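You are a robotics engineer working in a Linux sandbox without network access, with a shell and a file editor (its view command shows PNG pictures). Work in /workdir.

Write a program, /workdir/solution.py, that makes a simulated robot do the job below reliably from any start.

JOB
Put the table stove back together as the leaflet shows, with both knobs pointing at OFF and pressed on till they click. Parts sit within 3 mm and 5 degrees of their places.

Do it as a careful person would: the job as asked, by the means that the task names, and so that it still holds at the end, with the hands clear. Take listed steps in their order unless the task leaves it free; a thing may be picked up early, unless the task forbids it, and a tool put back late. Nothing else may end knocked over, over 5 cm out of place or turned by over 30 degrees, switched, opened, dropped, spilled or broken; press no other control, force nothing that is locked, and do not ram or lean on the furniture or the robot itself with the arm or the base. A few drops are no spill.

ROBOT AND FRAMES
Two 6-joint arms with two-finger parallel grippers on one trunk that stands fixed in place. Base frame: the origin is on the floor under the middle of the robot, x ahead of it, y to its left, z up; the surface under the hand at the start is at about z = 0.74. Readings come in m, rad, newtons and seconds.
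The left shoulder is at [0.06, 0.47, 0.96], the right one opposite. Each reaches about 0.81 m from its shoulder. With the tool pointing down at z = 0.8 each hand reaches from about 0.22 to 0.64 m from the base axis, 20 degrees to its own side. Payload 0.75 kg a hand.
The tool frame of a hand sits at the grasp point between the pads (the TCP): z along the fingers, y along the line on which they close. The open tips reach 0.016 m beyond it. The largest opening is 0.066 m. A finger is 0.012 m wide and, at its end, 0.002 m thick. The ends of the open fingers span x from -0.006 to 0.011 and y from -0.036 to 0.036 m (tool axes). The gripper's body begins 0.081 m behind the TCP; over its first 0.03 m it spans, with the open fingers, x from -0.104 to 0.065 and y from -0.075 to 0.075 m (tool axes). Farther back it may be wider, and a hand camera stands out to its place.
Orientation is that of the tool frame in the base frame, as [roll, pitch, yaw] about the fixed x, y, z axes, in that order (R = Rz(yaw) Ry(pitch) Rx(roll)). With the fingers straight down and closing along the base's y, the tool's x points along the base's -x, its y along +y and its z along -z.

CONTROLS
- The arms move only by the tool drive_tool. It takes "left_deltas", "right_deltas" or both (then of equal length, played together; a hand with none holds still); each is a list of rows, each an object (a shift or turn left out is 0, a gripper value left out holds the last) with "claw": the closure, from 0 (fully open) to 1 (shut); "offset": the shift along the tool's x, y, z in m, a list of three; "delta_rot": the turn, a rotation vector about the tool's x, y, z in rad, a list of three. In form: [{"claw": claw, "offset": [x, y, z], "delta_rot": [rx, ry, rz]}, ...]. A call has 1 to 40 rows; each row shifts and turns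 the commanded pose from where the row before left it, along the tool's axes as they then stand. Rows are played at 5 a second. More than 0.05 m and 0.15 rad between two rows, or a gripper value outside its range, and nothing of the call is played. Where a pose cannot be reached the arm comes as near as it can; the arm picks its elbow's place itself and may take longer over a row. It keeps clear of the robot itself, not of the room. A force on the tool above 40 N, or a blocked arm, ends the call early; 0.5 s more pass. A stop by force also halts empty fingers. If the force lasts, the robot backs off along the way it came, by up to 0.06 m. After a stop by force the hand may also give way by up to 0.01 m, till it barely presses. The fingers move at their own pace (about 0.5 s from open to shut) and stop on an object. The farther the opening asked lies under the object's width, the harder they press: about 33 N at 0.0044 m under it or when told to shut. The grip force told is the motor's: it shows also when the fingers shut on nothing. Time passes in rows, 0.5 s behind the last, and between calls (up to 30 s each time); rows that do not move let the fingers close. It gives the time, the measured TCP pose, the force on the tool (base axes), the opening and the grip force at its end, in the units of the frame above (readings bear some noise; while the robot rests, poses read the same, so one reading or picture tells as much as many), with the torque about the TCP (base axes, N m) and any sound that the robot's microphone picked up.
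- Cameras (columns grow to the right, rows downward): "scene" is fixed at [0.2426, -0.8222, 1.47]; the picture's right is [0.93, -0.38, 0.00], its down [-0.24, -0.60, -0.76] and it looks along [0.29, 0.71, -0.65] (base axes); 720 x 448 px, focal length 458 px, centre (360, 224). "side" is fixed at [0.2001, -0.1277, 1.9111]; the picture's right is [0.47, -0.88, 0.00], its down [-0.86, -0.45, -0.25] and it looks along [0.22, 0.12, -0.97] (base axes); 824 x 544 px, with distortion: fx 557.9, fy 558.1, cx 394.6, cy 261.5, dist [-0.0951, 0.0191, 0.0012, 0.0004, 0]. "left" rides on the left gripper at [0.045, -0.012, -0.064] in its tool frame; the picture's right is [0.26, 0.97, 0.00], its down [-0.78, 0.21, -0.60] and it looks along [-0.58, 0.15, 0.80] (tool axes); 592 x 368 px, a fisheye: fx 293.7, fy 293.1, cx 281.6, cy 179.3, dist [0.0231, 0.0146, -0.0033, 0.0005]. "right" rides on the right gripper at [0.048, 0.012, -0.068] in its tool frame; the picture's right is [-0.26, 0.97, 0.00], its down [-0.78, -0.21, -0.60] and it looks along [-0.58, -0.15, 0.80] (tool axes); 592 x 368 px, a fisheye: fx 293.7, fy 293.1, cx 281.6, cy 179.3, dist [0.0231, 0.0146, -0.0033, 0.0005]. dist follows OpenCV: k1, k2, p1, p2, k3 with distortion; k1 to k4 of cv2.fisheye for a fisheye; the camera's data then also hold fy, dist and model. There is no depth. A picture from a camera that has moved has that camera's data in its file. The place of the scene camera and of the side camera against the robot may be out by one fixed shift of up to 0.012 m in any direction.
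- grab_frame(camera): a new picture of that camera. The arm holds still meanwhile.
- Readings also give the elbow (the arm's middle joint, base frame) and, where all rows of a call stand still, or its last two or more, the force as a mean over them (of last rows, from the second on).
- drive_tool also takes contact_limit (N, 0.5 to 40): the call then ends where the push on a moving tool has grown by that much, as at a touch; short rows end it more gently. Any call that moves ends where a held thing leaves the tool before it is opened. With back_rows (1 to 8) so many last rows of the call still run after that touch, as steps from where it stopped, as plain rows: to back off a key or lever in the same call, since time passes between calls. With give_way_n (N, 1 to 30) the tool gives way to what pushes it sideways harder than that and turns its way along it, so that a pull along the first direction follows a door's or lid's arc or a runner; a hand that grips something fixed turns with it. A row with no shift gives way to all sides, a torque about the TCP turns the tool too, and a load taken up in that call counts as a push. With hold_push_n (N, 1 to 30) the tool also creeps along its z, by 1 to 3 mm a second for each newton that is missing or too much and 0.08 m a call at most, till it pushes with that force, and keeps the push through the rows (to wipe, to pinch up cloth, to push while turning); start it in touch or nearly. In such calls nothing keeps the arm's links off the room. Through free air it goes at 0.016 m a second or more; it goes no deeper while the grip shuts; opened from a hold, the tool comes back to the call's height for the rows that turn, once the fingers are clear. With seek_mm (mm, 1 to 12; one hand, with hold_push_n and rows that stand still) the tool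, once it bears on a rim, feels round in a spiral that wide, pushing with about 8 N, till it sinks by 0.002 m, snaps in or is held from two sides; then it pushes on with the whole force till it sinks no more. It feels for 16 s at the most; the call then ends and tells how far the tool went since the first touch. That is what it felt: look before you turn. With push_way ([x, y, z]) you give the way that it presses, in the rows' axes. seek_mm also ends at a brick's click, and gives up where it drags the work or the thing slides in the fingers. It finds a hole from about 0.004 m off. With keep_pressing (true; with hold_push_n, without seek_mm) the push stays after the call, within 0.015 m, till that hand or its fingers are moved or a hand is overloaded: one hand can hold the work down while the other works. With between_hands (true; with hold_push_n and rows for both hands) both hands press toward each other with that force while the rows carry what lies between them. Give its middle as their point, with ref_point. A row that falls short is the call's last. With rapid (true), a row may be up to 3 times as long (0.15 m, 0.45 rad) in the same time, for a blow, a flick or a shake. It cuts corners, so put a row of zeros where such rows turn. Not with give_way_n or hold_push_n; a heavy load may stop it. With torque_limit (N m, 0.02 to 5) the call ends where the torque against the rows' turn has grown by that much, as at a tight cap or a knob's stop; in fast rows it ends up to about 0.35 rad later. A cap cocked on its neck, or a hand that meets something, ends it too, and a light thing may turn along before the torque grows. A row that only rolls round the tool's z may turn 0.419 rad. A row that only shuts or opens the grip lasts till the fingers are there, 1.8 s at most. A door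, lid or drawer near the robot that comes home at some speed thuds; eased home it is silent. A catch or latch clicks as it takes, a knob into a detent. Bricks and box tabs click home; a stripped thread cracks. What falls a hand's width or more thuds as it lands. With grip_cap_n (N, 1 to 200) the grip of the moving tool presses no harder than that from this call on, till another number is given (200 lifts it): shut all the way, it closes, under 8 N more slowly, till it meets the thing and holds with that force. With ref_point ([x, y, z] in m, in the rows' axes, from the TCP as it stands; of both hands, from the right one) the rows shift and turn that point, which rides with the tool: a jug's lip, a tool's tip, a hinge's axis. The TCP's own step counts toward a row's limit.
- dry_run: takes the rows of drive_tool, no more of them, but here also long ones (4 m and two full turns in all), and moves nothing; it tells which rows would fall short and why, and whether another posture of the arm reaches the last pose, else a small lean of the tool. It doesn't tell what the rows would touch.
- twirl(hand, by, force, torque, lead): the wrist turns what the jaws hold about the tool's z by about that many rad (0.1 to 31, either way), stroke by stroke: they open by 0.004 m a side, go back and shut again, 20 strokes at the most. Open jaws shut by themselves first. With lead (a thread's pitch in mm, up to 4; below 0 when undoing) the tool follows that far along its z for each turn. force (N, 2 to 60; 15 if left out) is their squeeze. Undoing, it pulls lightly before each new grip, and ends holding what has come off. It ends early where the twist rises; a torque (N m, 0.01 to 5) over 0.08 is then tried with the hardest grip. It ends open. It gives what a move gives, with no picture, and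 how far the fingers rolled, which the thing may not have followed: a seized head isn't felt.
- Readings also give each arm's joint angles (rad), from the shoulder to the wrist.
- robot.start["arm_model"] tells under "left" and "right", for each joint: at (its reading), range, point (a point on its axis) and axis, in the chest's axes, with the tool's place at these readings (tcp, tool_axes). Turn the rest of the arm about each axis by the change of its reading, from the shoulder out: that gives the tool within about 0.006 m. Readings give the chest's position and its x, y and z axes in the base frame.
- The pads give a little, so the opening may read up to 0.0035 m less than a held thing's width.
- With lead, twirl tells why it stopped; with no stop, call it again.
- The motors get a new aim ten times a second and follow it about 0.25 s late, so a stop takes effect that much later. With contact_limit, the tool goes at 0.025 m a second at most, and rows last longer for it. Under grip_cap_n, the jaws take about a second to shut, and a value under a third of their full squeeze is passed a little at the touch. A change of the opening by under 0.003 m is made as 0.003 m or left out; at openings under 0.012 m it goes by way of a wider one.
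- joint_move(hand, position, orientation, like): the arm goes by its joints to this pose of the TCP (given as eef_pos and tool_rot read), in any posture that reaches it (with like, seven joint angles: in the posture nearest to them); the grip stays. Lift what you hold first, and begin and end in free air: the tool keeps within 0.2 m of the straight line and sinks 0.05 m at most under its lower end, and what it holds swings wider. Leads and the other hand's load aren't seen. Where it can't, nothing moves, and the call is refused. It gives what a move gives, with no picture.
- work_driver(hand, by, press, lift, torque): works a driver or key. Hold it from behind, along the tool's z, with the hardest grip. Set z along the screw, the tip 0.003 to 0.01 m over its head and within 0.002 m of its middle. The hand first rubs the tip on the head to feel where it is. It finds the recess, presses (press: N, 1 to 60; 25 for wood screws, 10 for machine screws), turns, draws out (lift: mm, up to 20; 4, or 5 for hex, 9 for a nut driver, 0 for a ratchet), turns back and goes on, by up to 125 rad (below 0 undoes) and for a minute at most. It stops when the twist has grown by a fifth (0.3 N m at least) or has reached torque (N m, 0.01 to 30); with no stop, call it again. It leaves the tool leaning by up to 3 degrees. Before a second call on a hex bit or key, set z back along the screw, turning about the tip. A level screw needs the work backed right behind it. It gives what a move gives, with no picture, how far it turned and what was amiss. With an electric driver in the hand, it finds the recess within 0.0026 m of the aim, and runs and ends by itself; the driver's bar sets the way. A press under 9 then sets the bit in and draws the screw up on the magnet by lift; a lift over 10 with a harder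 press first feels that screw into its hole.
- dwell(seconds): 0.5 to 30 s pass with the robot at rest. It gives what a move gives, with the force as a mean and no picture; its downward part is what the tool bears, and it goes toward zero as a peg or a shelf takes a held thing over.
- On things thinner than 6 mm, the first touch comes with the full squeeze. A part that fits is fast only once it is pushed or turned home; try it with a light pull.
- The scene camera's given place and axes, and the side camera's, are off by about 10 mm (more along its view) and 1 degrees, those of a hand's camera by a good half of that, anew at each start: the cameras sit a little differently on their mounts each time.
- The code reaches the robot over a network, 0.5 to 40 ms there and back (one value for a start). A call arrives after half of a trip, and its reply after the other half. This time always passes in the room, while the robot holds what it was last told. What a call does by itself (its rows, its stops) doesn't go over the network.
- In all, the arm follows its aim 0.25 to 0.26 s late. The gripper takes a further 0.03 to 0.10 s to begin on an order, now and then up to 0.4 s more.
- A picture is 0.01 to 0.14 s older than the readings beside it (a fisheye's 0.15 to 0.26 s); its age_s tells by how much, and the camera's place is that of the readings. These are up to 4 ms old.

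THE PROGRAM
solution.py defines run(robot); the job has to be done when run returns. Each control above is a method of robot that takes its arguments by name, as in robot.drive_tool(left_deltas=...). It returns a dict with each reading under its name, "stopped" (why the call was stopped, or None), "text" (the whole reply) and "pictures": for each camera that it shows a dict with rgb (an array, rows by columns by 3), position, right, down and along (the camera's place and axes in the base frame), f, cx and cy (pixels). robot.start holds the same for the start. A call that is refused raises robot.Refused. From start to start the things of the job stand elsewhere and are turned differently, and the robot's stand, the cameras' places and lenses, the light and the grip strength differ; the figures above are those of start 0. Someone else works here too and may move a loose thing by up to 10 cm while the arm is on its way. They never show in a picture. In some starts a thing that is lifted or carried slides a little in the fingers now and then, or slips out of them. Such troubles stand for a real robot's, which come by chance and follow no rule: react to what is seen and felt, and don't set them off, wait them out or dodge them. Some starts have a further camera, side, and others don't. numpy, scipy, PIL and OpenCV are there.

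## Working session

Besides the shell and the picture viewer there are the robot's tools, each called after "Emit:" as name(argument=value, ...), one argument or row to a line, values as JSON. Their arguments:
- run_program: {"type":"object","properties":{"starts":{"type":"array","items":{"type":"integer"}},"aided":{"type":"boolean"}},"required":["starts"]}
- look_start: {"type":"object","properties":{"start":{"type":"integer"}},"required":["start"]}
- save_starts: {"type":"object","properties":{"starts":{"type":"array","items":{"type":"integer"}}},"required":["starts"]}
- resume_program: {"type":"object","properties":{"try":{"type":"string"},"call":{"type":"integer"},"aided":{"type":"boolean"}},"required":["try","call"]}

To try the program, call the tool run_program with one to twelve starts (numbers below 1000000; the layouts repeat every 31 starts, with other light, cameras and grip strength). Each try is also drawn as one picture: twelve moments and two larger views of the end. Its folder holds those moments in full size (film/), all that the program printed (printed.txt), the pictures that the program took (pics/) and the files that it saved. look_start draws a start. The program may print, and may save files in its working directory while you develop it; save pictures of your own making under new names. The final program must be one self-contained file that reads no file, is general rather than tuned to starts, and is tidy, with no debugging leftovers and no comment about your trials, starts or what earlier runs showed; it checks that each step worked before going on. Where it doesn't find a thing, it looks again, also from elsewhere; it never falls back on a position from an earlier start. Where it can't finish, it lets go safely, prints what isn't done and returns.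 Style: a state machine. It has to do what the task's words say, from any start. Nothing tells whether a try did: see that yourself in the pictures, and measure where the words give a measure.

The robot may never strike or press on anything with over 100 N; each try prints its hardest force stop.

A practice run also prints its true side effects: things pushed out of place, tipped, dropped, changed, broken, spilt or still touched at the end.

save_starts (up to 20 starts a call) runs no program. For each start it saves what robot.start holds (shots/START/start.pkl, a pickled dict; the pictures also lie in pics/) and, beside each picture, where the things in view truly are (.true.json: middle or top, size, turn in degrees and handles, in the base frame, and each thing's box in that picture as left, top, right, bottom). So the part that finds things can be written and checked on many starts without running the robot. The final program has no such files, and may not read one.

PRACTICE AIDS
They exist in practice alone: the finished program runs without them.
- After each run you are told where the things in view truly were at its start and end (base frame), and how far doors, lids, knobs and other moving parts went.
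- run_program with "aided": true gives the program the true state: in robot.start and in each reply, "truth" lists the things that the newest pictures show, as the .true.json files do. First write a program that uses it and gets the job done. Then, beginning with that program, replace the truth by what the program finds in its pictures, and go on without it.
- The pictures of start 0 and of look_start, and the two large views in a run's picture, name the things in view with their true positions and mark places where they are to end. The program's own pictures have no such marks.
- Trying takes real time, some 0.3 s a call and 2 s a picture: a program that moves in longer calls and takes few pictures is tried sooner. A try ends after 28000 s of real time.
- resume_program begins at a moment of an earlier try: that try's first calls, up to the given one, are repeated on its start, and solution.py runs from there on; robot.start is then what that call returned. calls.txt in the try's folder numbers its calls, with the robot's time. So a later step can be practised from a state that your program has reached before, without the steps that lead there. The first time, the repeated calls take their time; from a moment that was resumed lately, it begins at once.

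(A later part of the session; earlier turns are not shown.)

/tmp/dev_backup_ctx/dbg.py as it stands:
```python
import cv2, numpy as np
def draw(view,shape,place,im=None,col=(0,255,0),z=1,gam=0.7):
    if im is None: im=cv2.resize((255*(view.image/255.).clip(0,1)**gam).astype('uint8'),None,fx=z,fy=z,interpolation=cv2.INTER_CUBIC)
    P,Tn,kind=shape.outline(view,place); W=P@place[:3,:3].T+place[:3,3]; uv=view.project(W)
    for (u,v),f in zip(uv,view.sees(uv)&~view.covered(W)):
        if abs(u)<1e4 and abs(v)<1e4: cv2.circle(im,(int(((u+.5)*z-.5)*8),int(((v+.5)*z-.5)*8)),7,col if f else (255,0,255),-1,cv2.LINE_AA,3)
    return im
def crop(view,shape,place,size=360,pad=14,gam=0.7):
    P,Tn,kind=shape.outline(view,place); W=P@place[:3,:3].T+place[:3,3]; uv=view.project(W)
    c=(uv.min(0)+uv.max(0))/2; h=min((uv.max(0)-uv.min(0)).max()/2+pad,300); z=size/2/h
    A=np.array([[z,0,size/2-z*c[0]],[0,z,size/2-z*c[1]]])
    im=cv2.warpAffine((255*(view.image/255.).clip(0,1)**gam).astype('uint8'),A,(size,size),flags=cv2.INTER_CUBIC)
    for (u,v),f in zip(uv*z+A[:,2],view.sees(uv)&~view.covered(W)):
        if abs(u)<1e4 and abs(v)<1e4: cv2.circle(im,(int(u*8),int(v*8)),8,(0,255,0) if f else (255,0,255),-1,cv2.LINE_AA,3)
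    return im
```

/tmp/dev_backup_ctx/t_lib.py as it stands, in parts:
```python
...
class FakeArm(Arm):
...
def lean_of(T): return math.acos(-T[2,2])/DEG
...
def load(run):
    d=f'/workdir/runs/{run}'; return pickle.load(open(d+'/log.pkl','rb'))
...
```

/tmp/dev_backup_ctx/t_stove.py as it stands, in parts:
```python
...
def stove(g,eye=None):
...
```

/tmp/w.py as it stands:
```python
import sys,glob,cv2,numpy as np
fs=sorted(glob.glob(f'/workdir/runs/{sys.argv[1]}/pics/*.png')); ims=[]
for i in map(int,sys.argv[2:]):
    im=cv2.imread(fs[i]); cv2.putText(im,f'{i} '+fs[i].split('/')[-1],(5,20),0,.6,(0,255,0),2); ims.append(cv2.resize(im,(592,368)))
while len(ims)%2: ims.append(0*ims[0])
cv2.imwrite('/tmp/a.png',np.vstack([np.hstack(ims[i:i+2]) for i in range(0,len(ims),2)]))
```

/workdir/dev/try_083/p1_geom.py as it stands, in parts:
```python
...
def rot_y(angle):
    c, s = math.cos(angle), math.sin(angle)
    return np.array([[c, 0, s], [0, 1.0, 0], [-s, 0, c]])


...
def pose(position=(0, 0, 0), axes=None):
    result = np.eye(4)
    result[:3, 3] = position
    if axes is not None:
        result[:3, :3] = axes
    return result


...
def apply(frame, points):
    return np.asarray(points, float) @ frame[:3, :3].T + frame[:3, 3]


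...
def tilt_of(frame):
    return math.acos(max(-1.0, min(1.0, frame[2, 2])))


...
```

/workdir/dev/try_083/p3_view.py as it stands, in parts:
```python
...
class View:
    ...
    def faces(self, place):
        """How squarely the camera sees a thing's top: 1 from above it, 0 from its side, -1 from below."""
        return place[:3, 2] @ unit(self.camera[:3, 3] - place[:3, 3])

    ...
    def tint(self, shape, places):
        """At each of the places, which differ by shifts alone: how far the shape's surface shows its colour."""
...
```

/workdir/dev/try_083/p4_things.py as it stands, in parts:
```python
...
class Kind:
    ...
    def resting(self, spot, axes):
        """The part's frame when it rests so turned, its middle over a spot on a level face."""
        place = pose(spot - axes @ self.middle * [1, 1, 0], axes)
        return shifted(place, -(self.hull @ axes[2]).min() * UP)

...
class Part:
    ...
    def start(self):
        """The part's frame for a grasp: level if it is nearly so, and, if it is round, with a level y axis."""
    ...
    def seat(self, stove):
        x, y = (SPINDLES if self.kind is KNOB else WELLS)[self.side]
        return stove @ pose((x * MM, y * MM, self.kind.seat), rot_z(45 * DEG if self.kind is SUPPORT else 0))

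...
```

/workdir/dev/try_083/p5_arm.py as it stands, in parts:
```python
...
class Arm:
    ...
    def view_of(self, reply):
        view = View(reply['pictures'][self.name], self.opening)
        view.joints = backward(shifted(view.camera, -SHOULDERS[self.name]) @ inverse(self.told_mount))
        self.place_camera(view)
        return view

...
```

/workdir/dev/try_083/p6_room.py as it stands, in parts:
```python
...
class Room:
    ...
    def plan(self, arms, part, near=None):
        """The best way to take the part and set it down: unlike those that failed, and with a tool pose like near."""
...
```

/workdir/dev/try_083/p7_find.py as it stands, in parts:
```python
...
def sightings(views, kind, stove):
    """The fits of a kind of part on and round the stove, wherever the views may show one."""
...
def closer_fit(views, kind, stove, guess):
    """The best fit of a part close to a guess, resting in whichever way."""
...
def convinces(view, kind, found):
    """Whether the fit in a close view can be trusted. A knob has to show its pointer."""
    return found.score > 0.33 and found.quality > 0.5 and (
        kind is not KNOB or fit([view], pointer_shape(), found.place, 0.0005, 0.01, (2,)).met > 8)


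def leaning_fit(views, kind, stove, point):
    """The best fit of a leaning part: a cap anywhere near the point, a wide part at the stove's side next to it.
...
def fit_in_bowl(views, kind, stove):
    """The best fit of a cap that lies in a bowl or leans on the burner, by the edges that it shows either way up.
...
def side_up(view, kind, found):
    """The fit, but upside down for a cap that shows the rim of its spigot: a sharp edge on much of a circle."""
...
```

```bash
cd /workdir/dev; cat p4_things.py
```

```text
# ---------------------------------------------------------------------------
# The stove and its parts. The stove's frame lies in the middle of its top,
# x pointing to OFF; a part's frame lies in the middle of its foot.
# ---------------------------------------------------------------------------

TABLE_Z, BOARD_Z, STOVE_Z = 0.740, 0.748, 0.808
STOVE_CORNERS = np.array([(-130, -235, 0), (130, -235, 0), (130, 235, 0), (-130, 235, 0)]) * MM
WELLS = {'left': (25.2, 122.4), 'right': (25.2, -122.4)}
SPINDLES = {'left': (-96.8, 33.1), 'right': (-96.8, -33.1)}
WELL_RADIUS, JET_RADII = 66.55, {'left': 7.1, 'right': 9.1}
BOWL_WALL = np.array([(2, 45), (14, 58.5), (18.6, 62)]) * MM  # heights and radii of its inside
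LUG = (64.5, 64.5)  # four lugs stand round each well, on its diagonals


def stove_shape(filled=()):
    """filled names the sides whose well has got its bowl."""
    shape = Shape()
    shape.mark(STOVE_CORNERS[:, :2] / MM, 0, (14, 24, 14, 24), ANY)
    for side, (x, y) in SPINDLES.items():
        shape.mark([(-78, y - 1.2), (-55.4, y - 1.2), (-55.4, y + 1.2), (-78, y + 1.2)], 0, (5, 1, 5, 1), DARK)
        shape.cylinder(2.7, 0, 15.1, 6, BRASS, centre=(x, y), ends=(1,))
        shape.cylinder(JET_RADII[side], -12, 2, 14, BRASS, fillet=1.5, centre=WELLS[side], ends=(1,))
        if side not in filled:
            shape.circle(WELL_RADIUS, -0.45, 48, 1, DARK, DARK, centre=WELLS[side])
    return shape


def well_shape():
    shape = Shape()
    shape.circle(WELL_RADIUS, -0.45, 48, 1, DARK, DARK)
    return shape


def jet_shape(side):
    shape = Shape()
    shape.cylinder(JET_RADII[side], -12, 2, 24, BRASS, fillet=1.5, ends=(1,))
    return shape


def bowl_shape():
    shape = Shape()
    shape.circle(75, 18.6, 72, 1, ANY, ANY)
    shape.circle(63.6, 18.6, 56, 1, ANY, ANY, wall=-1)
    shape.circle(20.7, 2, 28, 1, ANY, ANY, wall=-1)
    shape.screens = [(np.zeros(2), 0.075, 0.016, 0.0186), (np.zeros(2), 0.055, 0, 0.016)]
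    return shape


def burner_shape(radius):
    shape = Shape()
    shape.cylinder(radius, 30, 41, 40, BRASS, fillet=0.2)
    shape.cylinder(17, 0, 30, 24, ANY, ends=(-1,), fillet=1)
    shape.circle(13.45, 41, 20, 1, ANY, wall=-1)
    shape.paint(BRASS, [((radius + 13.45) / 2, 41, 1), (radius, 35.5, 0), ((radius + 17) / 2, 30, -1)])
    return shape


def cap_shape(radius, rim=BLACK):
    shape = Shape()
    shape.cylinder(radius, 6.5, 14, 48, rim, LIGHT, fillet=2, ends=(1,))
    shape.circle(radius, 6.5, 48, -1, rim, fillet=2)
    shape.paint(DARK, [(radius - 3, 14, 1), (radius, 10, 0), (radius - 3, 6.5, -1)])
    return shape


def support_shape():
    shape = Shape()
    for facing, z in ((1, 7.1), (-1, 0)):
        shape.circle(87, z, 56, facing, DARK)
        shape.circle(82.1, z, 56, facing, DARK, wall=-1)
    corners = [(37.4, 31.8), (80.9, 26), (80.9, 9), (86.8, 9), (86.8, 34), (83, 38), (37.4, 37)]
    for k in range(4):
        shape.plate(corners, (6, 3, 0, 4, 0, 7, 1), 4.7, k * math.pi / 2, DARK)
    return shape


def pointer_shape():
    shape = Shape()
    shape.mark([(2.5, -1.5), (15, -1.5), (15, 1.5), (2.5, 1.5)], 29, (6, 3, 6, 3), LIGHT)
    return shape


def knob_shape():
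    shape = pointer_shape()
    shape.circle(17, 0.5, 36, -1, DARK, fillet=0.5)
    shape.cylinder(17, 0, 18, 36, DARK, fillet=1.5, ends=(1,))
    shape.coarse, shape.most_tilt = len(shape.table), 0.02
    shape.circle(17, 16.3, 36, 1, NONE, DARK)
    for end in (1, -1):
        shape.line((15.3 * end, -3.5, 29), (15.3 * end, 3.5, 29), 4, UP, (end, 0, 0), DARK, fillet=1)
    shape.paint(DARK, [(12, 18, 1), (17, 9, 0)])
    return shape


PAD = np.array([4.5, 0, 12]) * MM
ALL_TURNS = np.array([pose(axes=rot_z(k * DEG)) for k in range(0, 360, 10)])
TURNS_BETWEEN_LUGS = np.array([pose(axes=rot_z(k * DEG)) for k in range(0, 360, 10) if abs(k % 90 - 45) > 10])


def tool_axes(heading, lean=0.0, roll=0.0):
    """Fingers down, leaning toward the heading, with the camera under the leaning hand."""
    return rot_z(heading) @ rot_y(-lean) @ rot_x(roll) @ np.diag([-1.0, 1.0, -1.0])


def grasp_at(point, heading, lean, roll=0.0):
    """The tool's pose with its pads at the point."""
    axes = tool_axes(heading, lean, roll)
    return pose(np.array(point) * MM - axes @ PAD, axes)


def leaning_grasps(most, point_at, headings=(0,), least=0):
    """Grasps (the tool as the part is taken, carried and set down, and a cost) that lean more and more."""
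    grasps = []
    for heading, lean in itertools.product(headings, np.arange(least, most + 1, 5) * DEG):
        grasp = grasp_at(point_at(abs(lean)), heading, lean)
        grasps.append((grasp, grasp, grasp, 0.3 * abs(lean) + 0.6 * lean ** 2 + 5 * (lean < 0)))
    return grasps


def upturned_grasps(height):
    """Grasps on the rim of a part that lies upside down, with the camera under the leaning hand or over it."""
    grasps = []
    for lean in span(60 * DEG, 5 * DEG):
        point = 0, 0, 1 + 4 * math.cos(lean) + 5 * abs(math.sin(lean))
        grasp = pose([0, 0, height * MM], rot_y(math.pi)) @ grasp_at(point, 0, lean)
        grasps.append((grasp, grasp, grasp, 0.6 * lean ** 2))
    return grasps


def bowl_grasps():
    """One finger deep inside the wall and one under the flange: the bowl hangs between three points."""
    grasps = []
    for side, take, give in itertools.product((1, -1), (25, 30), (30, 35, 40)):
        stages = ((-60 - 0.04 * take, 9.1 + 0.1 * take, take), (-59.7, 13.4, 52.5), (-61, 13.5, give))
        tools = [grasp_at((0, y, z), (1 - side) * math.pi / 2, 0, side * roll * DEG) for y, z, roll in stages]
        grasps.append((*tools, 0.02 * (take - 25) + 0.02 * abs(give - 35)))
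    return grasps


class Kind:
    """What is known of a kind of part (sizes in mm).

    profile: the radii and heights of its hull. tilts: the ways in which it rests, in degrees.
    repeat: the turn about its axis that leaves it the same, 0 where it is round.
    widths: the openings at which it is held. opening: the opening with which the hand goes over it.
    mouth, seat: the heights of its foot over the stove where it first meets it and where it is home.
    righted: the tilts at which it may be let go, to fall upright or at least on its side."""

    def __init__(self, name, shape, profile, tilts, repeat, grasps, widths, opening, mouth, seat, righted=()):
        self.name, self.family, self.shape, self.profile = name, name.split()[-1], shape, np.array(profile) * MM
        self.radius, self.height = self.profile.max(0)
        self.hull = np.array([rot_z(k * math.pi / 6) @ [r, 0, z] for r, z in self.profile for k in range(12)])
        self.middle = self.height / 2 * UP
        self.tilts, self.repeat = np.array(tilts) * DEG, repeat * DEG
        self.turns = ALL_TURNS[::repeat // 10 or 1]
        self.takes, self.holds, self.gives, self.costs = (np.array(column) for column in zip(*grasps))
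        self.widths, self.opening = np.array(widths) * MM, opening * MM
        self.mouth, self.seat, self.righted = mouth * MM, seat * MM, np.array(righted) * DEG

    def resting(self, spot, axes):
        """The part's frame when it rests so turned, its middle over a spot on a level face."""
        place = pose(spot - axes @ self.middle * [1, 1, 0], axes)
        return shifted(place, -(self.hull @ axes[2]).min() * UP)

    def postures(self, spot, slants=None):
        """The part over a spot, at each of the slants (a heading and a tilt) or else in all the ways that it rests."""
        slants = slants or [(heading, tilt) for tilt in self.tilts
                            for heading in np.arange(0, 360, 20 if 0 < tilt < 3 else 360) * DEG]
        yaws = np.arange(0, self.repeat, 15 * DEG) if self.repeat else [0]
        return [self.resting(spot, rot_z(way) @ rot_y(tilt) @ rot_z(yaw)) for way, tilt in slants for yaw in yaws]


def burner_kind(size, radius):
    lying = math.atan2(30, radius - 17) / DEG
    return Kind(size + ' burner', burner_shape(radius), [(17, 0), (radius, 30), (radius, 41)],
                (0, 16, lying - 14, lying, 180), 0, leaning_grasps(90, lambda lean: (0, 0, 35.5)) + upturned_grasps(41),
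                (2 * radius - 4, 2 * radius + 1.5), 2 * radius + 8, 2.5, -23, (lying,))


def cap_kind(size, radius):
    return Kind(size + ' cap', cap_shape(radius), [(12, 0), (radius, 6.5), (radius, 14)],
                (0, math.atan2(6.5, radius - 11) / DEG), 0,
                leaning_grasps(65, lambda lean: (0, 0, 7 + 4 * math.cos(lean) + 5 * math.sin(lean)), least=-60)
                + upturned_grasps(14), (2 * radius - 4, 2 * radius + 1.5), min(2 * radius + 10, 66), 17.8, 11,
                (55, 65, 72))


BOWL = Kind('drip bowl', bowl_shape(), [(45, 0), (75, 16.6), (75, 18.6)], (0,), 0,
            bowl_grasps(), (0.6, 15), 22, 10, -16.6)
BURNERS = {'left': burner_kind('small', 23), 'right': burner_kind('large', 29)}
CAPS = {'left': cap_kind('small', 23), 'right': cap_kind('large', 29)}
CAP_OVER = pose([0, 0, 0.0205], rot_y(math.pi))
SUPPORT = Kind('pan support', support_shape(), [(87, 0), (87, 38)], (0,), 90,
               leaning_grasps(60, lambda lean: (-48, 0, 33)), (2.5, 7), 26, 8, 0)
KNOB = Kind('knob', knob_shape(), [(17, 0), (17, 29)], (0,), 360,
            leaning_grasps(45, lambda lean: (0, 0, 22.3 + 4 * math.cos(lean) + 5 * math.sin(lean)), (0, math.pi)),
            (6, 11), 26, 16, 1.5)


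class Part:
    """A part, the side on which it belongs, and its place in the room (None while that is unknown)."""

    def __init__(self, kind, side):
        self.kind, self.side = kind, side
        self.place, self.score, self.last_seen = None, 0, None
        self.seated, self.clicked, self.centred = False, False, kind is not BOWL
        self.tries, self.failures, self.pushes = 0, [], []

    def __str__(self):
        return f'{self.side} {self.kind.name}'

    def start(self):
        """The part's frame for a grasp: level if it is nearly so, and, if it is round, with a level y axis."""
        axes = self.place[:3, :3]
        tilted = norm(axes[:2, 2]) > math.sin(7 * DEG)
        if self.kind.radius < 0.04 and not tilted:
            axes = swing(axes[:, 2], np.sign(axes[2, 2]) * UP) @ axes
        if not self.kind.repeat:
            axes = swing(UP, axes[:, 2]) @ rot_z(math.atan2(axes[1, 2], axes[0, 2]) if tilted else 0)
        top = self.kind.height * UP
        return pose(apply(self.place, top) - axes @ top, axes)

    def seat(self, stove):
        x, y = (SPINDLES if self.kind is KNOB else WELLS)[self.side]
        return stove @ pose((x * MM, y * MM, self.kind.seat), rot_z(45 * DEG if self.kind is SUPPORT else 0))

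    def sits(self, stove, slack=0.0045):
        """Whether the part, as last seen, is in its seat."""
        if self.place is None:
            return False
        seen = inverse(self.seat(stove)) @ self.place
        off = apply(seen, self.kind.height * UP) - self.kind.height * UP
        turned = abs(wrap(yaw_of(seen), self.kind.repeat)) if self.kind.repeat else 0
        return (norm(off[:2]) < slack and abs(off[2]) < 0.0048 and turned < 4.5 * DEG
                and tilt_of(seen) < (2.5 if self.kind.radius > 0.04 else 8) * DEG)

    def judge(self, stove):
        """Settles whether the part is seated. A pan support that is slightly off may be standing on a lug."""
        slack = 0.0023 if self.kind is SUPPORT and self.tries < 3 else 0.0045
        self.seated = self.sits(stove, slack) and (self.clicked or self.kind is not KNOB)


def parts_in_order():
    steps = dict.fromkeys(WELLS, BOWL), BURNERS, CAPS, dict.fromkeys(WELLS, SUPPORT), dict.fromkeys(SPINDLES, KNOB)
    return [Part(kind, side) for step in steps for side, kind in step.items()]
```

```bash
cd /workdir/dev; python /tmp/w.py 083_start231 50 51 52 53 54 55 56 57; cp /tmp/a.png /tmp/a1.png; python /tmp/w.py 083_start231 58 59 60 61 62 63 64 65 66 67 68 69; cp /tmp/a.png /tmp/a2.png; sed -n '355,466p' ../runs/083_start231/calls.txt | awk '{printf "%s %s %s | ", $1,$2,substr($4,1,5)}'
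```

```text
355 577.6 drive | 356 578.8 drive | 357 580.9 drive | 358 581.6 drive | 359 584.4 drive | 360 585.4 drive | 361 586.4 dwell | 362 586.4 grab_ | 363 591.3 drive | 364 592.2 drive | 365 593.2 dwell | 366 593.2 grab_ | 367 600.6 drive | 368 605.4 drive | 369 606.3 drive | 370 607.4 dwell | 371 607.4 grab_ | 372 612.2 drive | 373 613.2 drive | 374 614.2 dwell | 375 614.2 grab_ | 376 620.9 drive | 377 625.7 drive | 378 626.7 drive | 379 627.7 dwell | 380 627.7 grab_ | 381 632.5 drive | 382 633.5 drive | 383 634.5 dwell | 384 634.5 grab_ | 385 642.6 drive | 386 646.0 drive | 387 646.9 drive | 388 647.9 dwell | 389 647.9 grab_ | 390 648.9 drive | 391 655.1 drive | 392 656.0 drive | 393 660.4 drive | 394 661.3 drive | 395 662.3 dwell | 396 662.3 grab_ | 397 666.6 drive | 398 667.5 drive | 399 668.5 dwell | 400 668.5 grab_ | 401 674.5 drive | 402 679.7 drive | 403 680.6 drive | 404 685.4 drive | 405 686.3 drive | 406 687.3 dwell | 407 687.3 grab_ | 408 691.3 drive | 409 696.2 drive | 410 697.1 drive | 411 701.4 drive | 412 702.3 drive | 413 703.4 dwell | 414 703.4 grab_ | 415 707.6 drive | 416 708.5 drive | 417 709.6 dwell | 418 709.6 grab_ | 419 715.1 drive | 420 720.4 drive | 421 721.3 drive | 422 726.0 drive | 423 727.0 drive | 424 728.0 dwell | 425 728.0 grab_ | 426 732.2 drive | 427 733.2 drive | 428 734.2 dwell | 429 734.2 grab_ | 430 739.0 drive | 431 747.4 drive | 432 748.3 drive | 433 749.4 dwell | 434 749.4 grab_ | 435 758.1 drive | 436 762.2 drive | 437 763.1 drive | 438 764.1 dwell | 439 764.2 grab_ | 440 765.0 drive | 441 766.7 drive | 442 773.7 drive | 443 774.6 drive | 444 775.6 dwell | 445 775.6 grab_ | 446 780.7 drive | 447 781.6 drive | 448 782.6 dwell | 449 782.6 grab_ | 450 790.1 drive | 451 795.3 drive | 452 796.2 drive | 453 797.2 dwell | 454 797.2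 grab_ | 455 798.3 drive | 456 800.4 drive | 457 801.3 drive | 458 802.3 dwell | 459 802.3 grab_ | 460 806.8 drive | 461 807.7 drive | 462 808.7 dwell | 463 808.8 grab_ | 464 815.4 drive | 465 819.1 drive | 466 820.1 drive | 
```

View /tmp/a1.png

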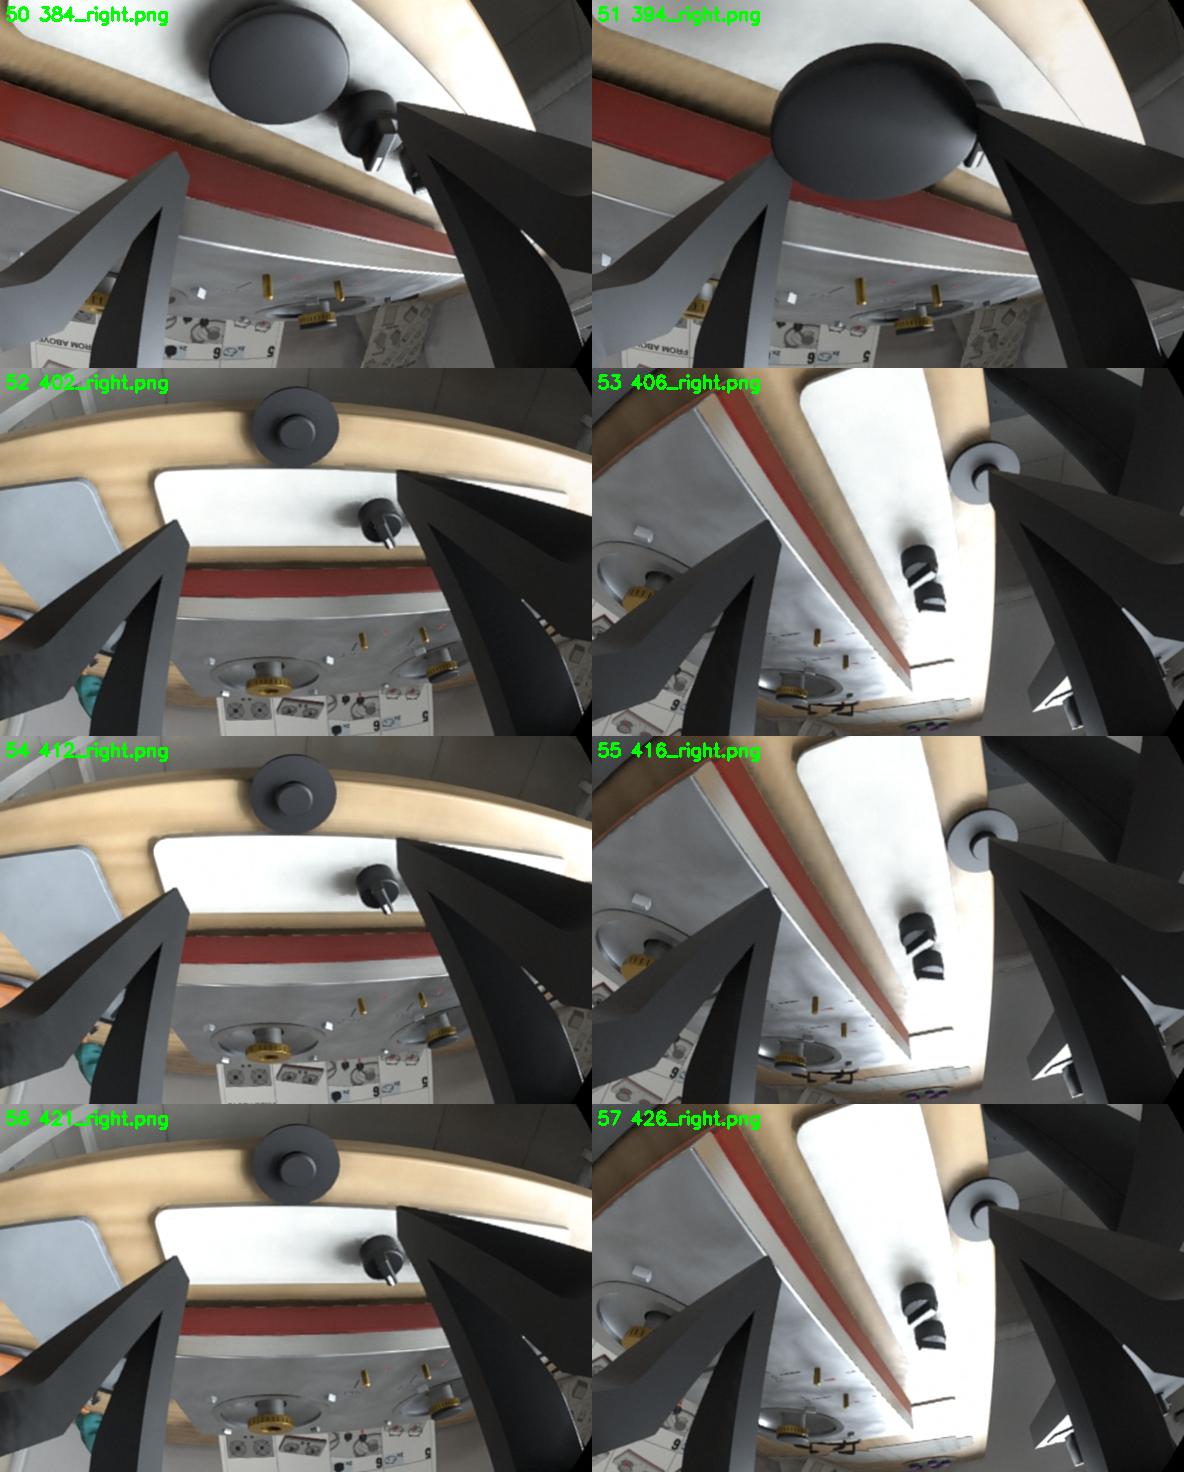

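View /tmp/a2.png

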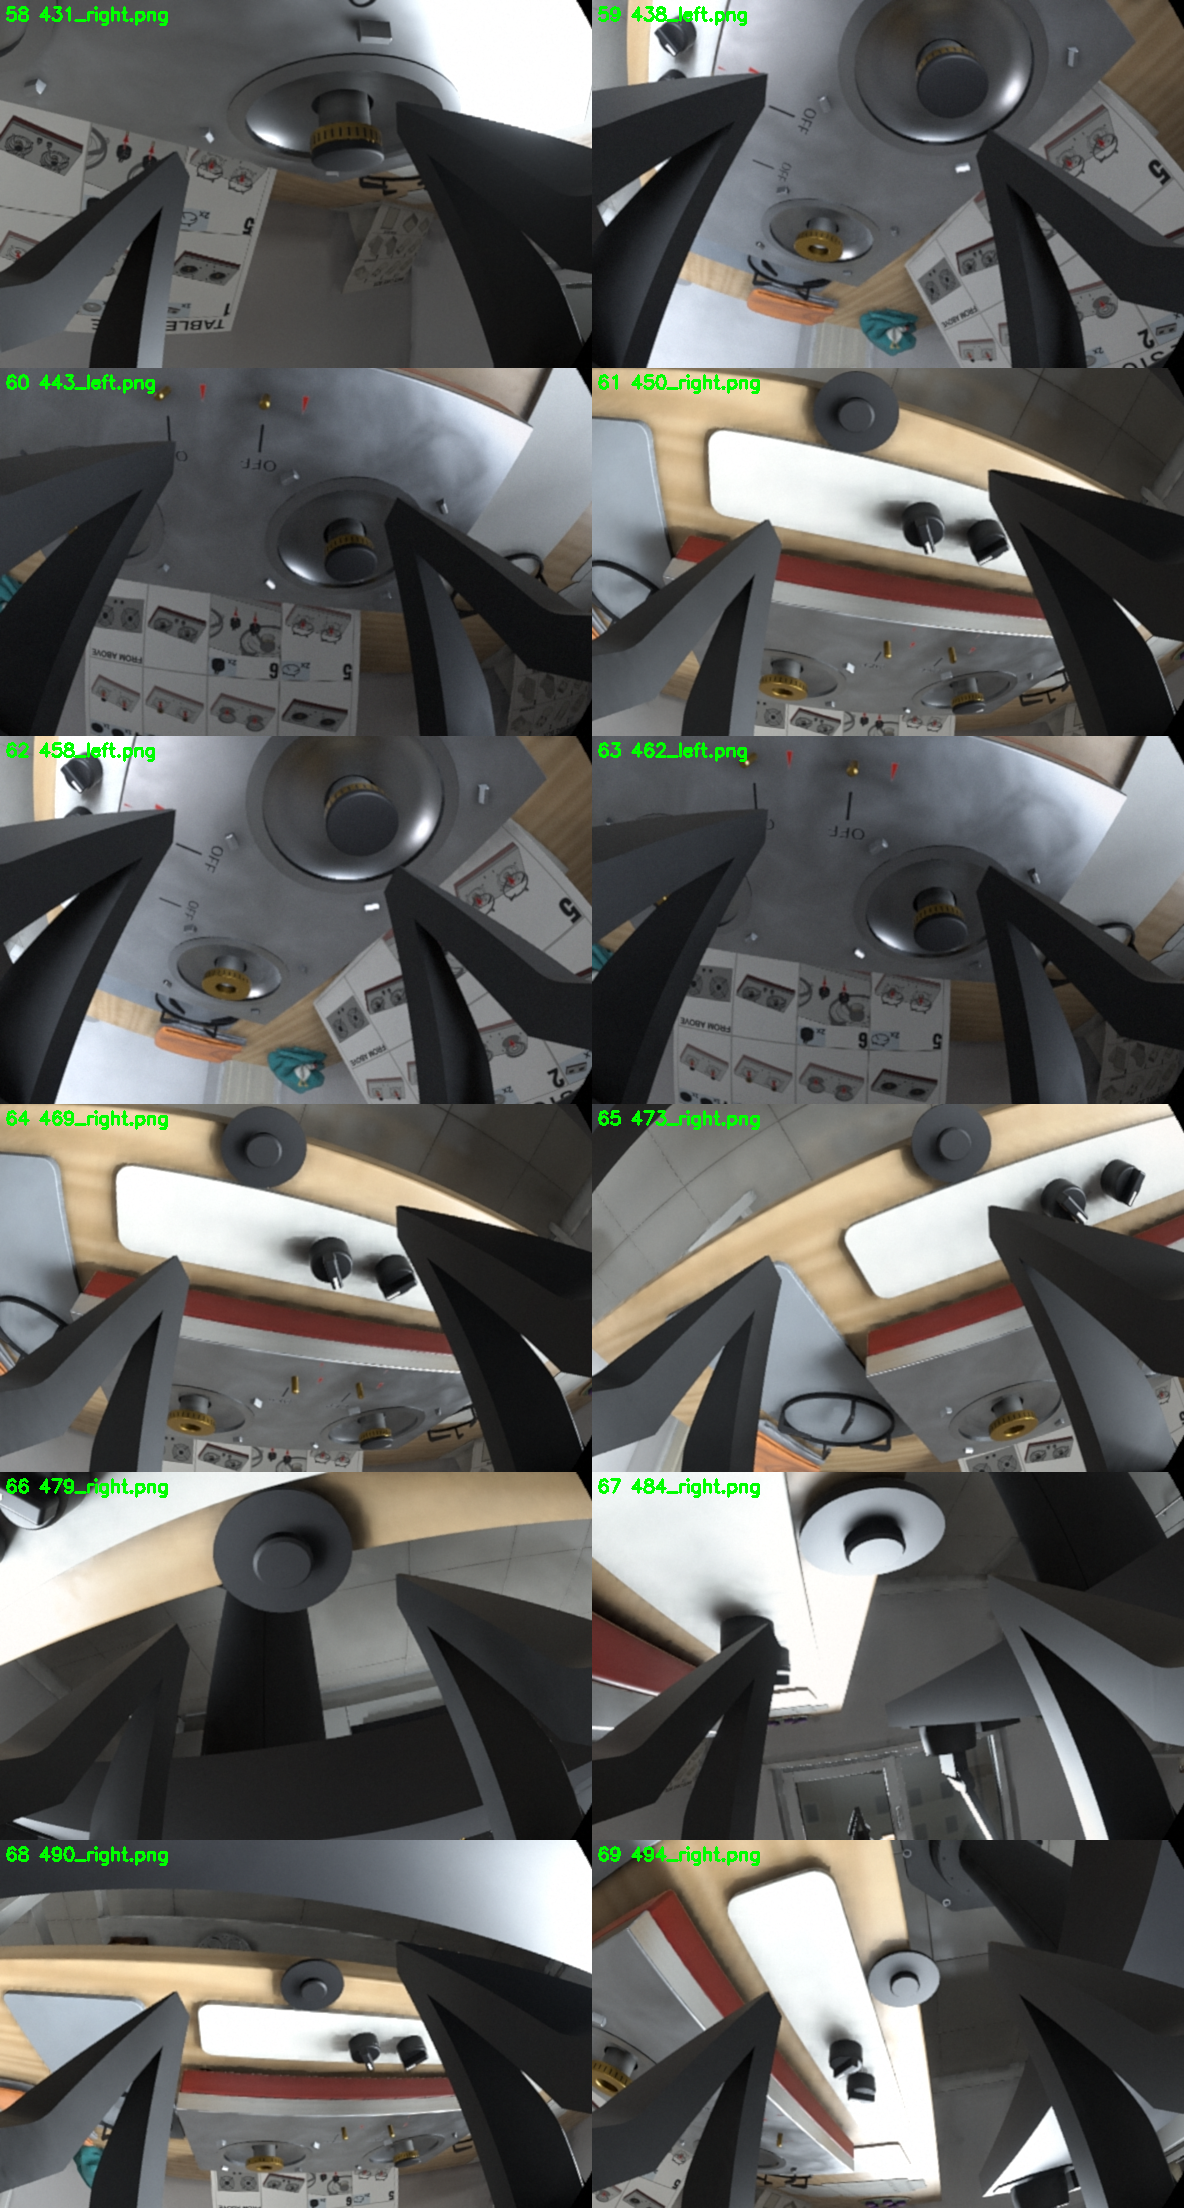

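```bash
cd /workdir/dev; export OMP_NUM_THREADS=1; cat p3_view.py; cat > t_231.py <<'E'
from t_lib import *
import json
def note(*a,**k): print(*a)
L=load('084_start231'); stove=L['stove']; arms={}
for n,(e,m,t) in L['arms'].items():
    a=arms[n]=FakeArm(n,e); a.mount,a.told_mount=m,t
fs=sorted(glob.glob('/workdir/runs/083_start231/pics/*.json'))
def pv(i,opening=.066):
    n='left' if 'left' in fs[i] else 'right'; a=arms[n]; a.opening=opening
    p=json.load(open(fs[i])); p['rgb']=cv2.imread(fs[i][:-4]+'png')[...,::-1].copy()
    return a.view_of({'pictures':{n:p}})
K=CAPS['right']
def show(tag,f): print(tag,f's{f.score:.2f} q{f.quality:.2f}/{f.met}',apply(f.place,K.middle)*1000,f'tilt {tilt_of(f.place)/DEG:.0f}')
if __name__=='__main__':
  print(stove[:3,3])
  for pair in ((52,53),(54,55),(56,57),(64,65),(68,69)):
    vs=[pv(i) for i in pair]; print(pair)
    for f in sightings(vs,K,stove): show('  sight',f)
    show('  lean',leaning_fit(vs,K,stove,np.array([.35,-.12,.8])))
    show('  bowl',fit_in_bowl(vs,K,stove))
E
python t_231.py
```

```text
# ---------------------------------------------------------------------------
# Pictures of the hand cameras, and the fitting of shapes to them
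# ---------------------------------------------------------------------------

FINGER_SECTIONS = np.array([  # z, then the spans in x and, from the tip's inner face, in y
    (16, -0.3, 9.5, 0, 2.1), (-18, -12.7, 16.3, 3.4, 16.8), (-34, -18.5, 20, 5, 28), (-46, -23, 27, 6.2, 33),
    (-52, -25, 27, 6.8, 36), (-66, -30, 20, 8, 50)]) * MM


def finger_corners(opening, side, depths):
    """The four corners of a finger's section at each of the depths, in the tool frame."""
    spans = [np.interp(-depths, -FINGER_SECTIONS[:, 0], FINGER_SECTIONS[:, k]) for k in range(5)]
    return np.stack([np.stack([spans[x], side * (opening / 2 + spans[y]), spans[0]], 1)
                     for x in (1, 2) for y in (3, 4)], 1)


class Fingers:
    """The outline of the fingers, by which a camera's place on its hand is found."""

    @staticmethod
    def outline(view, _):
        points, tangents = [], []
        for side in (1, -1):
            near, far = (np.array([x, side * view.opening / 2, 0.016]) for x in (0.0095, -0.0003))
            outer = near + [0, side * 0.0021, 0]
            back, inner = np.array([0.2, side * 0.432, -1]), np.array([-0.363, side * 0.1, -1])
            for start, end, count in ((outer + 0.024 * back, outer + 0.001 * back, 14),
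                                      (0.88 * near + 0.12 * far, 0.12 * near + 0.88 * far, 6),
                                      (far + 0.002 * inner, far + 0.05 * inner, 16)):
                points.append(np.linspace(start, end, count))
                tangents.append(np.tile(side * unit(end - start), (count, 1)))
        points = np.concatenate(points)
        return points, np.concatenate(tangents), np.full(len(points), DARK)


class View:
    """One fisheye picture. camera is its pose in the room; clear marks the pixels that may be trusted."""

    def __init__(self, picture, opening):
        self.opening = opening
        self.image = cv2.GaussianBlur(picture['rgb'].astype(np.float32), (0, 0), 0.7)
        self.focal = np.array([picture['f'], picture['fy']])
        self.centre = np.array([picture['cx'], picture['cy']])
        self.lens = np.array(picture['dist'])
        left, _, right = np.linalg.svd(np.array([picture['right'], picture['down'], picture['along']]).T)
        self.camera = pose(picture['position'], left @ right)
        rows, columns = np.mgrid[:self.image.shape[0], :self.image.shape[1]]
        self.field = np.hypot(columns - self.centre[0], rows - self.centre[1]) < 1.1 * self.focal[0]
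        self.field[:3] = self.field[-30:] = self.field[:, :3] = self.field[:, -3:] = False
        self.clear = self.field
        self.covers = []
        self.slopes = {}
        red, green, blue = np.moveaxis(self.image, -1, 0)
        warmth, brightness = (red - blue) / (red + blue + 1), self.image.mean(-1)
        self.colours = {BRASS: np.maximum(1.4 * (warmth > 0.37), 0.85 * ((red > 230) & (green > 205))),
                        DARK: (warmth < 0.3) & (brightness < 0.62 * np.percentile(brightness[self.field], 80))}

    def pixels(self, points):
        """Where points in the camera's frame show."""
        radius = np.hypot(points[..., 0], points[..., 1]) + 1e-12
        angle = np.arctan2(radius, points[..., 2])
        square, k = angle * angle, self.lens
        scale = angle * (1 + square * (k[0] + square * (k[1] + square * (k[2] + square * k[3])))) / radius
        return points[..., :2] * scale[..., None] * self.focal + self.centre

    def project(self, points):
        return self.pixels(apply(inverse(self.camera), points))

    def cells(self, pixels):
        rows, columns = self.clear.shape
        return (np.clip(np.rint(pixels[..., 1]), 0, rows - 1).astype(int),
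                np.clip(np.rint(pixels[..., 0]), 0, columns - 1).astype(int))

    def sees(self, pixels):
        return self.clear[self.cells(pixels)]

    def faces(self, place):
        """How squarely the camera sees a thing's top: 1 from above it, 0 from its side, -1 from below."""
        return place[:3, 2] @ unit(self.camera[:3, 3] - place[:3, 3])

    def mask_fingers(self, mount):
        mask = np.zeros(self.clear.shape, np.uint8)
        for side in (1, -1):
            corners = finger_corners(self.opening, side, np.arange(0.016, -0.0661, -0.002))
            corners = np.rint(self.pixels(apply(inverse(mount), corners))).astype(np.int32)
            for k in range(len(corners) - 1):
                cv2.fillConvexPoly(mask, cv2.convexHull(corners[k:k + 2].reshape(-1, 2)), 1)
        self.clear = self.field & (cv2.dilate(mask, np.ones((7, 7), np.uint8)) == 0)

    def covered(self, points):
        """Which points of the room lie behind one of the covers, the other things that are in view."""
        hidden = np.zeros(len(points), bool)
        for shape, place in self.covers:
            back = inverse(place)
            hidden |= shape.hides(apply(back, points), apply(back, self.camera[:3, 3]), foreign=True)
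        return hidden

    def pixels_and_normals(self, points, tangents):
        pixels = self.pixels(points)
        along = unit(self.pixels(points + 1e-4 * tangents) - pixels)
        return pixels, np.stack([-along[..., 1], along[..., 0]], -1)

    def edges(self, pixels, normals, kinds, reach):
        """Offsets and strengths of the three best edges of the wanted contrast along each normal."""
        steps = np.arange(-reach - 1.5, reach + 1.6, 0.5)
        lines = pixels[:, None] + steps[None, :, None] * normals[:, None]
        along = np.stack([normals[:, 1], -normals[:, 0]], -1)[:, None]
        profile = sum(cv2.remap(self.image, (lines + aside * along).astype(np.float32), None, cv2.INTER_LINEAR,
                                borderMode=cv2.BORDER_REPLICATE) for aside in (-1.2, 0, 1.2)) / 3
        response = contrast((profile[:, :-4] - profile[:, 4:]) / 2, kinds[:, None])
        before, here, after = response[:, :-2], response[:, 1:-1], response[:, 2:]
        peak = (here > before) & (here >= after) & (here > 1.2) & self.sees(lines[:, 3:-3])
        offsets = steps[3:-3] + 0.25 * (before - after) / np.minimum(before - 2 * here + after, -1e-6)
        strengths = np.where(peak, here, 0)
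        best = np.argsort(-strengths, 1)[:, :3]
        return np.take_along_axis(np.where(peak, offsets, 0), best, 1), np.take_along_axis(strengths, best, 1)

    def tint(self, shape, places):
        """At each of the places, which differ by shifts alone: how far the shape's surface shows its colour."""
        if shape.colour is None:
            return np.ones(len(places))
        points = shape.painted(self, places[0])
        cells = self.cells(self.project(points @ places[0, :3, :3].T + places[:, None, :3, 3]))
        clear = self.clear[cells]
        return np.minimum(((self.colours[shape.colour][cells] * clear).sum(1) + 0.3) / (0.87 * clear.sum(1) + 0.6), 1)

    def scan(self, outline, places, blur):
        """A quick score of an outline at each of many places in the room."""
        if blur not in self.slopes:
            soft = cv2.GaussianBlur(np.log(self.image + 25), (0, 0), blur) * (blur * 0.3)
            self.slopes[blur] = cv2.Sobel(soft, -1, 1, 0), cv2.Sobel(soft, -1, 0, 1)
        across, down = self.slopes[blur]
        points, tangents, kinds = outline
        scores = []
        for first in range(0, len(places), 1000):
            seen = inverse(self.camera) @ places[first:first + 1000]
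            axes = seen[:, :3, :3].transpose(0, 2, 1)
            pixels, normals = self.pixels_and_normals(points @ axes + seen[:, None, :3, 3], tangents @ axes)
            cells = self.cells(pixels)
            rightward, downward = across[cells], down[cells]
            inward = contrast(-rightward * normals[..., :1] - downward * normals[..., 1:], kinds)
            sideways = contrast(rightward * normals[..., 1:] - downward * normals[..., :1], ANY)
            scores.append(((inward - sideways) / (abs(inward) + sideways + 0.1) * self.clear[cells]).mean(1))
        return np.concatenate(scores)


class Fit:
    """A fitted place, the information behind it, and how many of the edges in view were met."""

    def __init__(self, place, information=None, met=0, shown=0):
        self.place, self.information, self.met = place, information, met
        self.quality = met / max(shown, 1)
        self.score = met / (shown + 15)


def nearest_edges(offsets, strengths, shifts, scale):
    misses = offsets - shifts[:, None]
    weights = strengths / (strengths + 4) * np.sqrt(strengths / (strengths.max(1, keepdims=True) + 1e-6))
    weights = weights / (1 + (misses / scale) ** 2) ** 2
    best = np.arange(len(shifts)), weights.argmax(1)
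    return misses[best], weights[best]


def fit(views, shape, place, shift, turn, reaches=(8, 5, 3, 2), prior=None):
    """Moves a place until the shape's outline lies on edges in the views.

    shift and turn tell how far the truth may be from the prior, along and about the room's axes."""
    prior = place if prior is None else prior
    to_room = np.kron(np.eye(2), prior[:3, :3])
    stiffness = to_room.T @ np.diag(1 / np.concatenate([np.ones(3) * shift, np.ones(3) * turn]) ** 2) @ to_room
    for reach in reaches:
        found = []
        for view in views:
            seen = inverse(view.camera) @ place
            points, tangents, kinds = shape.outline(view, place)
            pixels, normals = view.pixels_and_normals(apply(seen, points), tangents @ seen[:3, :3].T)
            use = view.sees(pixels) & ~view.covered(apply(place, points))
            if use.sum() >= 4:
                points, pixels, normals = points[use], pixels[use], normals[use]
                moved = view.pixels(apply(seen, points + 1e-5 * np.eye(3)[:, None]))
                gain = ((moved - pixels) * normals).sum(-1).T / 1e-5
                edges = view.edges(pixels, normals, kinds[use], reach)
                found.append((np.hstack([gain, np.cross(points, gain)]), *edges))
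        if not found:
            return Fit(place)
        gains, offsets, strengths = (np.concatenate(column) for column in zip(*found))
        step, strain = np.zeros(6), difference(prior, place)
        for scale in (1, 0.7, 0.5, 0.4):
            misses, weights = nearest_edges(offsets, strengths, gains @ step, scale * reach)
            information = (gains.T * weights) @ gains
            step += np.linalg.solve(information + stiffness, (gains.T * weights) @ misses - stiffness @ (strain + step))
        place = nudged(place, step)
    return Fit(place, information, int(((abs(misses) < 1) & (weights > 0.1)).sum()), len(misses))


def grid(frame, xs, ys, zs=(0,), yaws=(0,)):
    """The frame, shifted along the room's axes and turned about the vertical in all of these ways."""
    shifts = np.stack(np.meshgrid(xs, ys, zs), -1).reshape(-1, 3)
    places = np.repeat([pose(frame[:3, 3], rot_z(yaw) @ frame[:3, :3]) for yaw in yaws], len(shifts), 0)
    places[:, :3, 3] += np.tile(shifts, (len(yaws), 1))
    return places


def span(reach, step):
    count = round(reach / step)
    return np.arange(-count, count + 1) * step


def peaks(places, scores, count, apart):
    """The best places that lie apart from one another."""
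    found, scores = [], scores.copy()
    while len(found) < count and scores.max() > 0:
        found.append(places[scores.argmax()])
        scores[np.linalg.norm(places[:, :3, 3] - found[-1][:3, 3], axis=1) < apart] = 0
    return found
[0.6 0.  0.8]
(52, 53)
  sight s0.43 q0.74/98 [ 294.9 -102.   739. ] tilt 3
  lean s0.45 q0.74/99 [ 294.8 -102.1  739.3] tilt 2
  bowl s0.56 q0.64/67 [546.8  90.9 800.5] tilt 19
(54, 55)
  sight s0.43 q0.74/99 [ 294.8 -102.5  739.8] tilt 2
  lean s0.43 q0.74/99 [ 294.7 -102.5  739.9] tilt 2
  bowl s0.56 q0.68/49 [551.1 157.9 798.3] tilt 14
(56, 57)
  sight s0.42 q0.72/96 [ 294.7 -102.2  739.6] tilt 2
  sight s0.49 q0.58/51 [553.6  41.7 817.9] tilt 29
  lean s0.44 q0.72/97 [ 294.6 -102.3  739.8] tilt 2
  bowl s0.48 q0.64/47 [553.  152.1 800.4] tilt 15
(64, 65)
  sight s0.62 q0.71/72 [ 294.9 -102.6  741.2] tilt 12
  lean s0.63 q0.72/73 [ 294.9 -102.6  741.2] tilt 12
  bowl s0.45 q0.54/44 [ 539.2 -137.3  798.8] tilt 21
(68, 69)
  sight s0.46 q0.77/113 [ 296.  -102.1  738.9] tilt 2
  sight s0.44 q0.53/40 [ 499.1 -113.9  821.1] tilt 6
  sight s0.46 q0.62/26 [532.  120.2 811.4] tilt 8
  lean s0.47 q0.78/114 [ 295.8 -102.2  739.1] tilt 2
  bowl s0.50 q0.59/55 [ 544.2 -151.   800.2] tilt 20
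```

```bash
cd /workdir/dev; export OMP_NUM_THREADS=1; cat > t_231b.py <<'E'
from t_231 import *
import t_lib; t_lib.note=note
spot=np.array([.2949,-.1026,.744])
for i,up in ((61,0),(66,0),(67,1),(70,0),(71,0),(72,0)):
    v=pv(i); g=K.resting(spot,rot_y(math.pi*up))
    f=closer_fit([v],K,stove,g); show(f'{i} close',f); print('    tint',v.tint(K.shape,f.place[None])); f=side_up(v,K,f); show('    side',f); print('   ',convinces(v,K,f))
r=Room(); r.stove=stove
for p in r.parts[:5]: p.place,p.seated=p.seat(stove),True
p=r.parts[5]
for up in (0,1):
    p.place=K.resting(np.array([.2949,-.1026,.74]),rot_y(math.pi*up)); pl=r.plan(list(arms.values()),p); print(up,pl and (pl.cost,pl.arm.name,lean_of(pl.start@pl.take),pl.final))
for i in (52,53,64,65,68,69):
    v=pv(i); print(i,v.tint(K.shape,p.place[None]),[round(v.faces(stove@pose([x*MM,y*MM,0])),2) for x,y in WELLS.values()])
E
python t_231b.py; python /tmp/w.py 083_start231 70 71 72; cat t_sur2.py | head -40
```

```text
61 close s0.41 q0.50/35 [ 290.8 -105.4  758. ] tilt 13
    tint [1.]
  spigot 4.60
    side s0.58 q0.76/37 [ 291.7 -104.7  764.7] tilt 167
    True
66 close s0.37 q0.46/31 [ 297.2 -103.2  747.5] tilt 5
    tint [1.]
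  spigot 6.33
    side s0.33 q0.42/22 [ 297.5 -102.7  753.9] tilt 175
    False
67 close s0.12 q0.33/17 [ 298.3 -110.3  754.6] tilt 169
    tint [0.5]
    side s0.12 q0.33/17 [ 298.3 -110.3  754.6] tilt 169
    False
70 close s0.00 q0.00/0 [ 286.9 -110.6  748. ] tilt 0
    tint [0.5]
  spigot 0.00
    side s0.00 q0.00/0 [ 286.9 -110.6  748. ] tilt 0
    False
71 close s0.00 q0.00/0 [ 286.9 -110.6  748. ] tilt 0
    tint [0.5]
  spigot 0.00
    side s0.00 q0.00/0 [ 286.9 -110.6  748. ] tilt 0
    False
72 close s0.35 q0.65/37 [ 297.9 -107.9  746.9] tilt 1
    tint [0.7]
  spigot 2.07
    side s0.39 q0.54/22 [ 297.8 -107.7  753.6] tilt 179
    True
0 (np.float64(0.34642543930708136), 'right', 19.999999999999993, True)
1 (np.float64(2.167023144051515), 'right', 40.00000000009939, False)
52 [1.] [np.float64(0.26), np.float64(0.31)]
53 [0.3] [np.float64(0.27), np.float64(0.41)]
64 [1.] [np.float64(0.31), np.float64(0.36)]
65 [1.] [np.float64(0.32), np.float64(0.39)]
68 [1.] [np.float64(0.25), np.float64(0.29)]
69 [0.3] [np.float64(0.24), np.float64(0.35)]
exec(open('/workdir/dev/t_lib.py').read())
from multiprocessing import Pool
exec(open("/workdir/dev/h2.py").read())
def one(run):
    cv2.setNumThreads(1); t0=time.time()
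    L=pickle.load(open(run+'/log.pkl','rb')); n=[int(l.split()[1][1:]) for l in L['lines'] if ' survey ' in l or ' choose ' in l][:2]
    idx=range(n[0]+1,n[1]+1); views=[getview(L,i) for i in idx]; tp={}
    for i in idx:
        for k,c,t in true_parts(L,i): tp[(k.name,round(c[1],2))]=(k,c,t)
    o=run[5:]; 
    for kind in [k for k in KINDS.values() if os.environ.get("K","") in k.name]:
        fs=sorted(sightings(views,kind,L['stove'],L['stove'][:3,3],.6),key=lambda f:-f.score); o+=f' |{kind.name[0]}{kind.name.split()[-1][:2]}'
        good=set()
        for k,c,t in tp.values():
            if k is kind:
                g=[f for f in fs if norm(apply(f.place,kind.middle)-c)<.009]; good|=set(g)
                o+=f' {g[0].score:.2f}({norm(apply(g[0].place,kind.middle)-c)*1000:.0f},{tilt_of(g[0].place)/DEG-t["tilt"]:.0f})' if g else ' MISS'
        bad=[f for f in fs if f not in good]
        if bad and bad[0].score>.42: o+=f' x{bad[0].score:.2f}'
    return o+f' {time.time()-t0:.0f}s'
runs=[r for a in sys.argv[1:] for r in sorted(glob.glob(f'runs/{a}*'))]
with Pool(2) as p:
    for o in p.imap(one,runs): print(o,flush=True)
```

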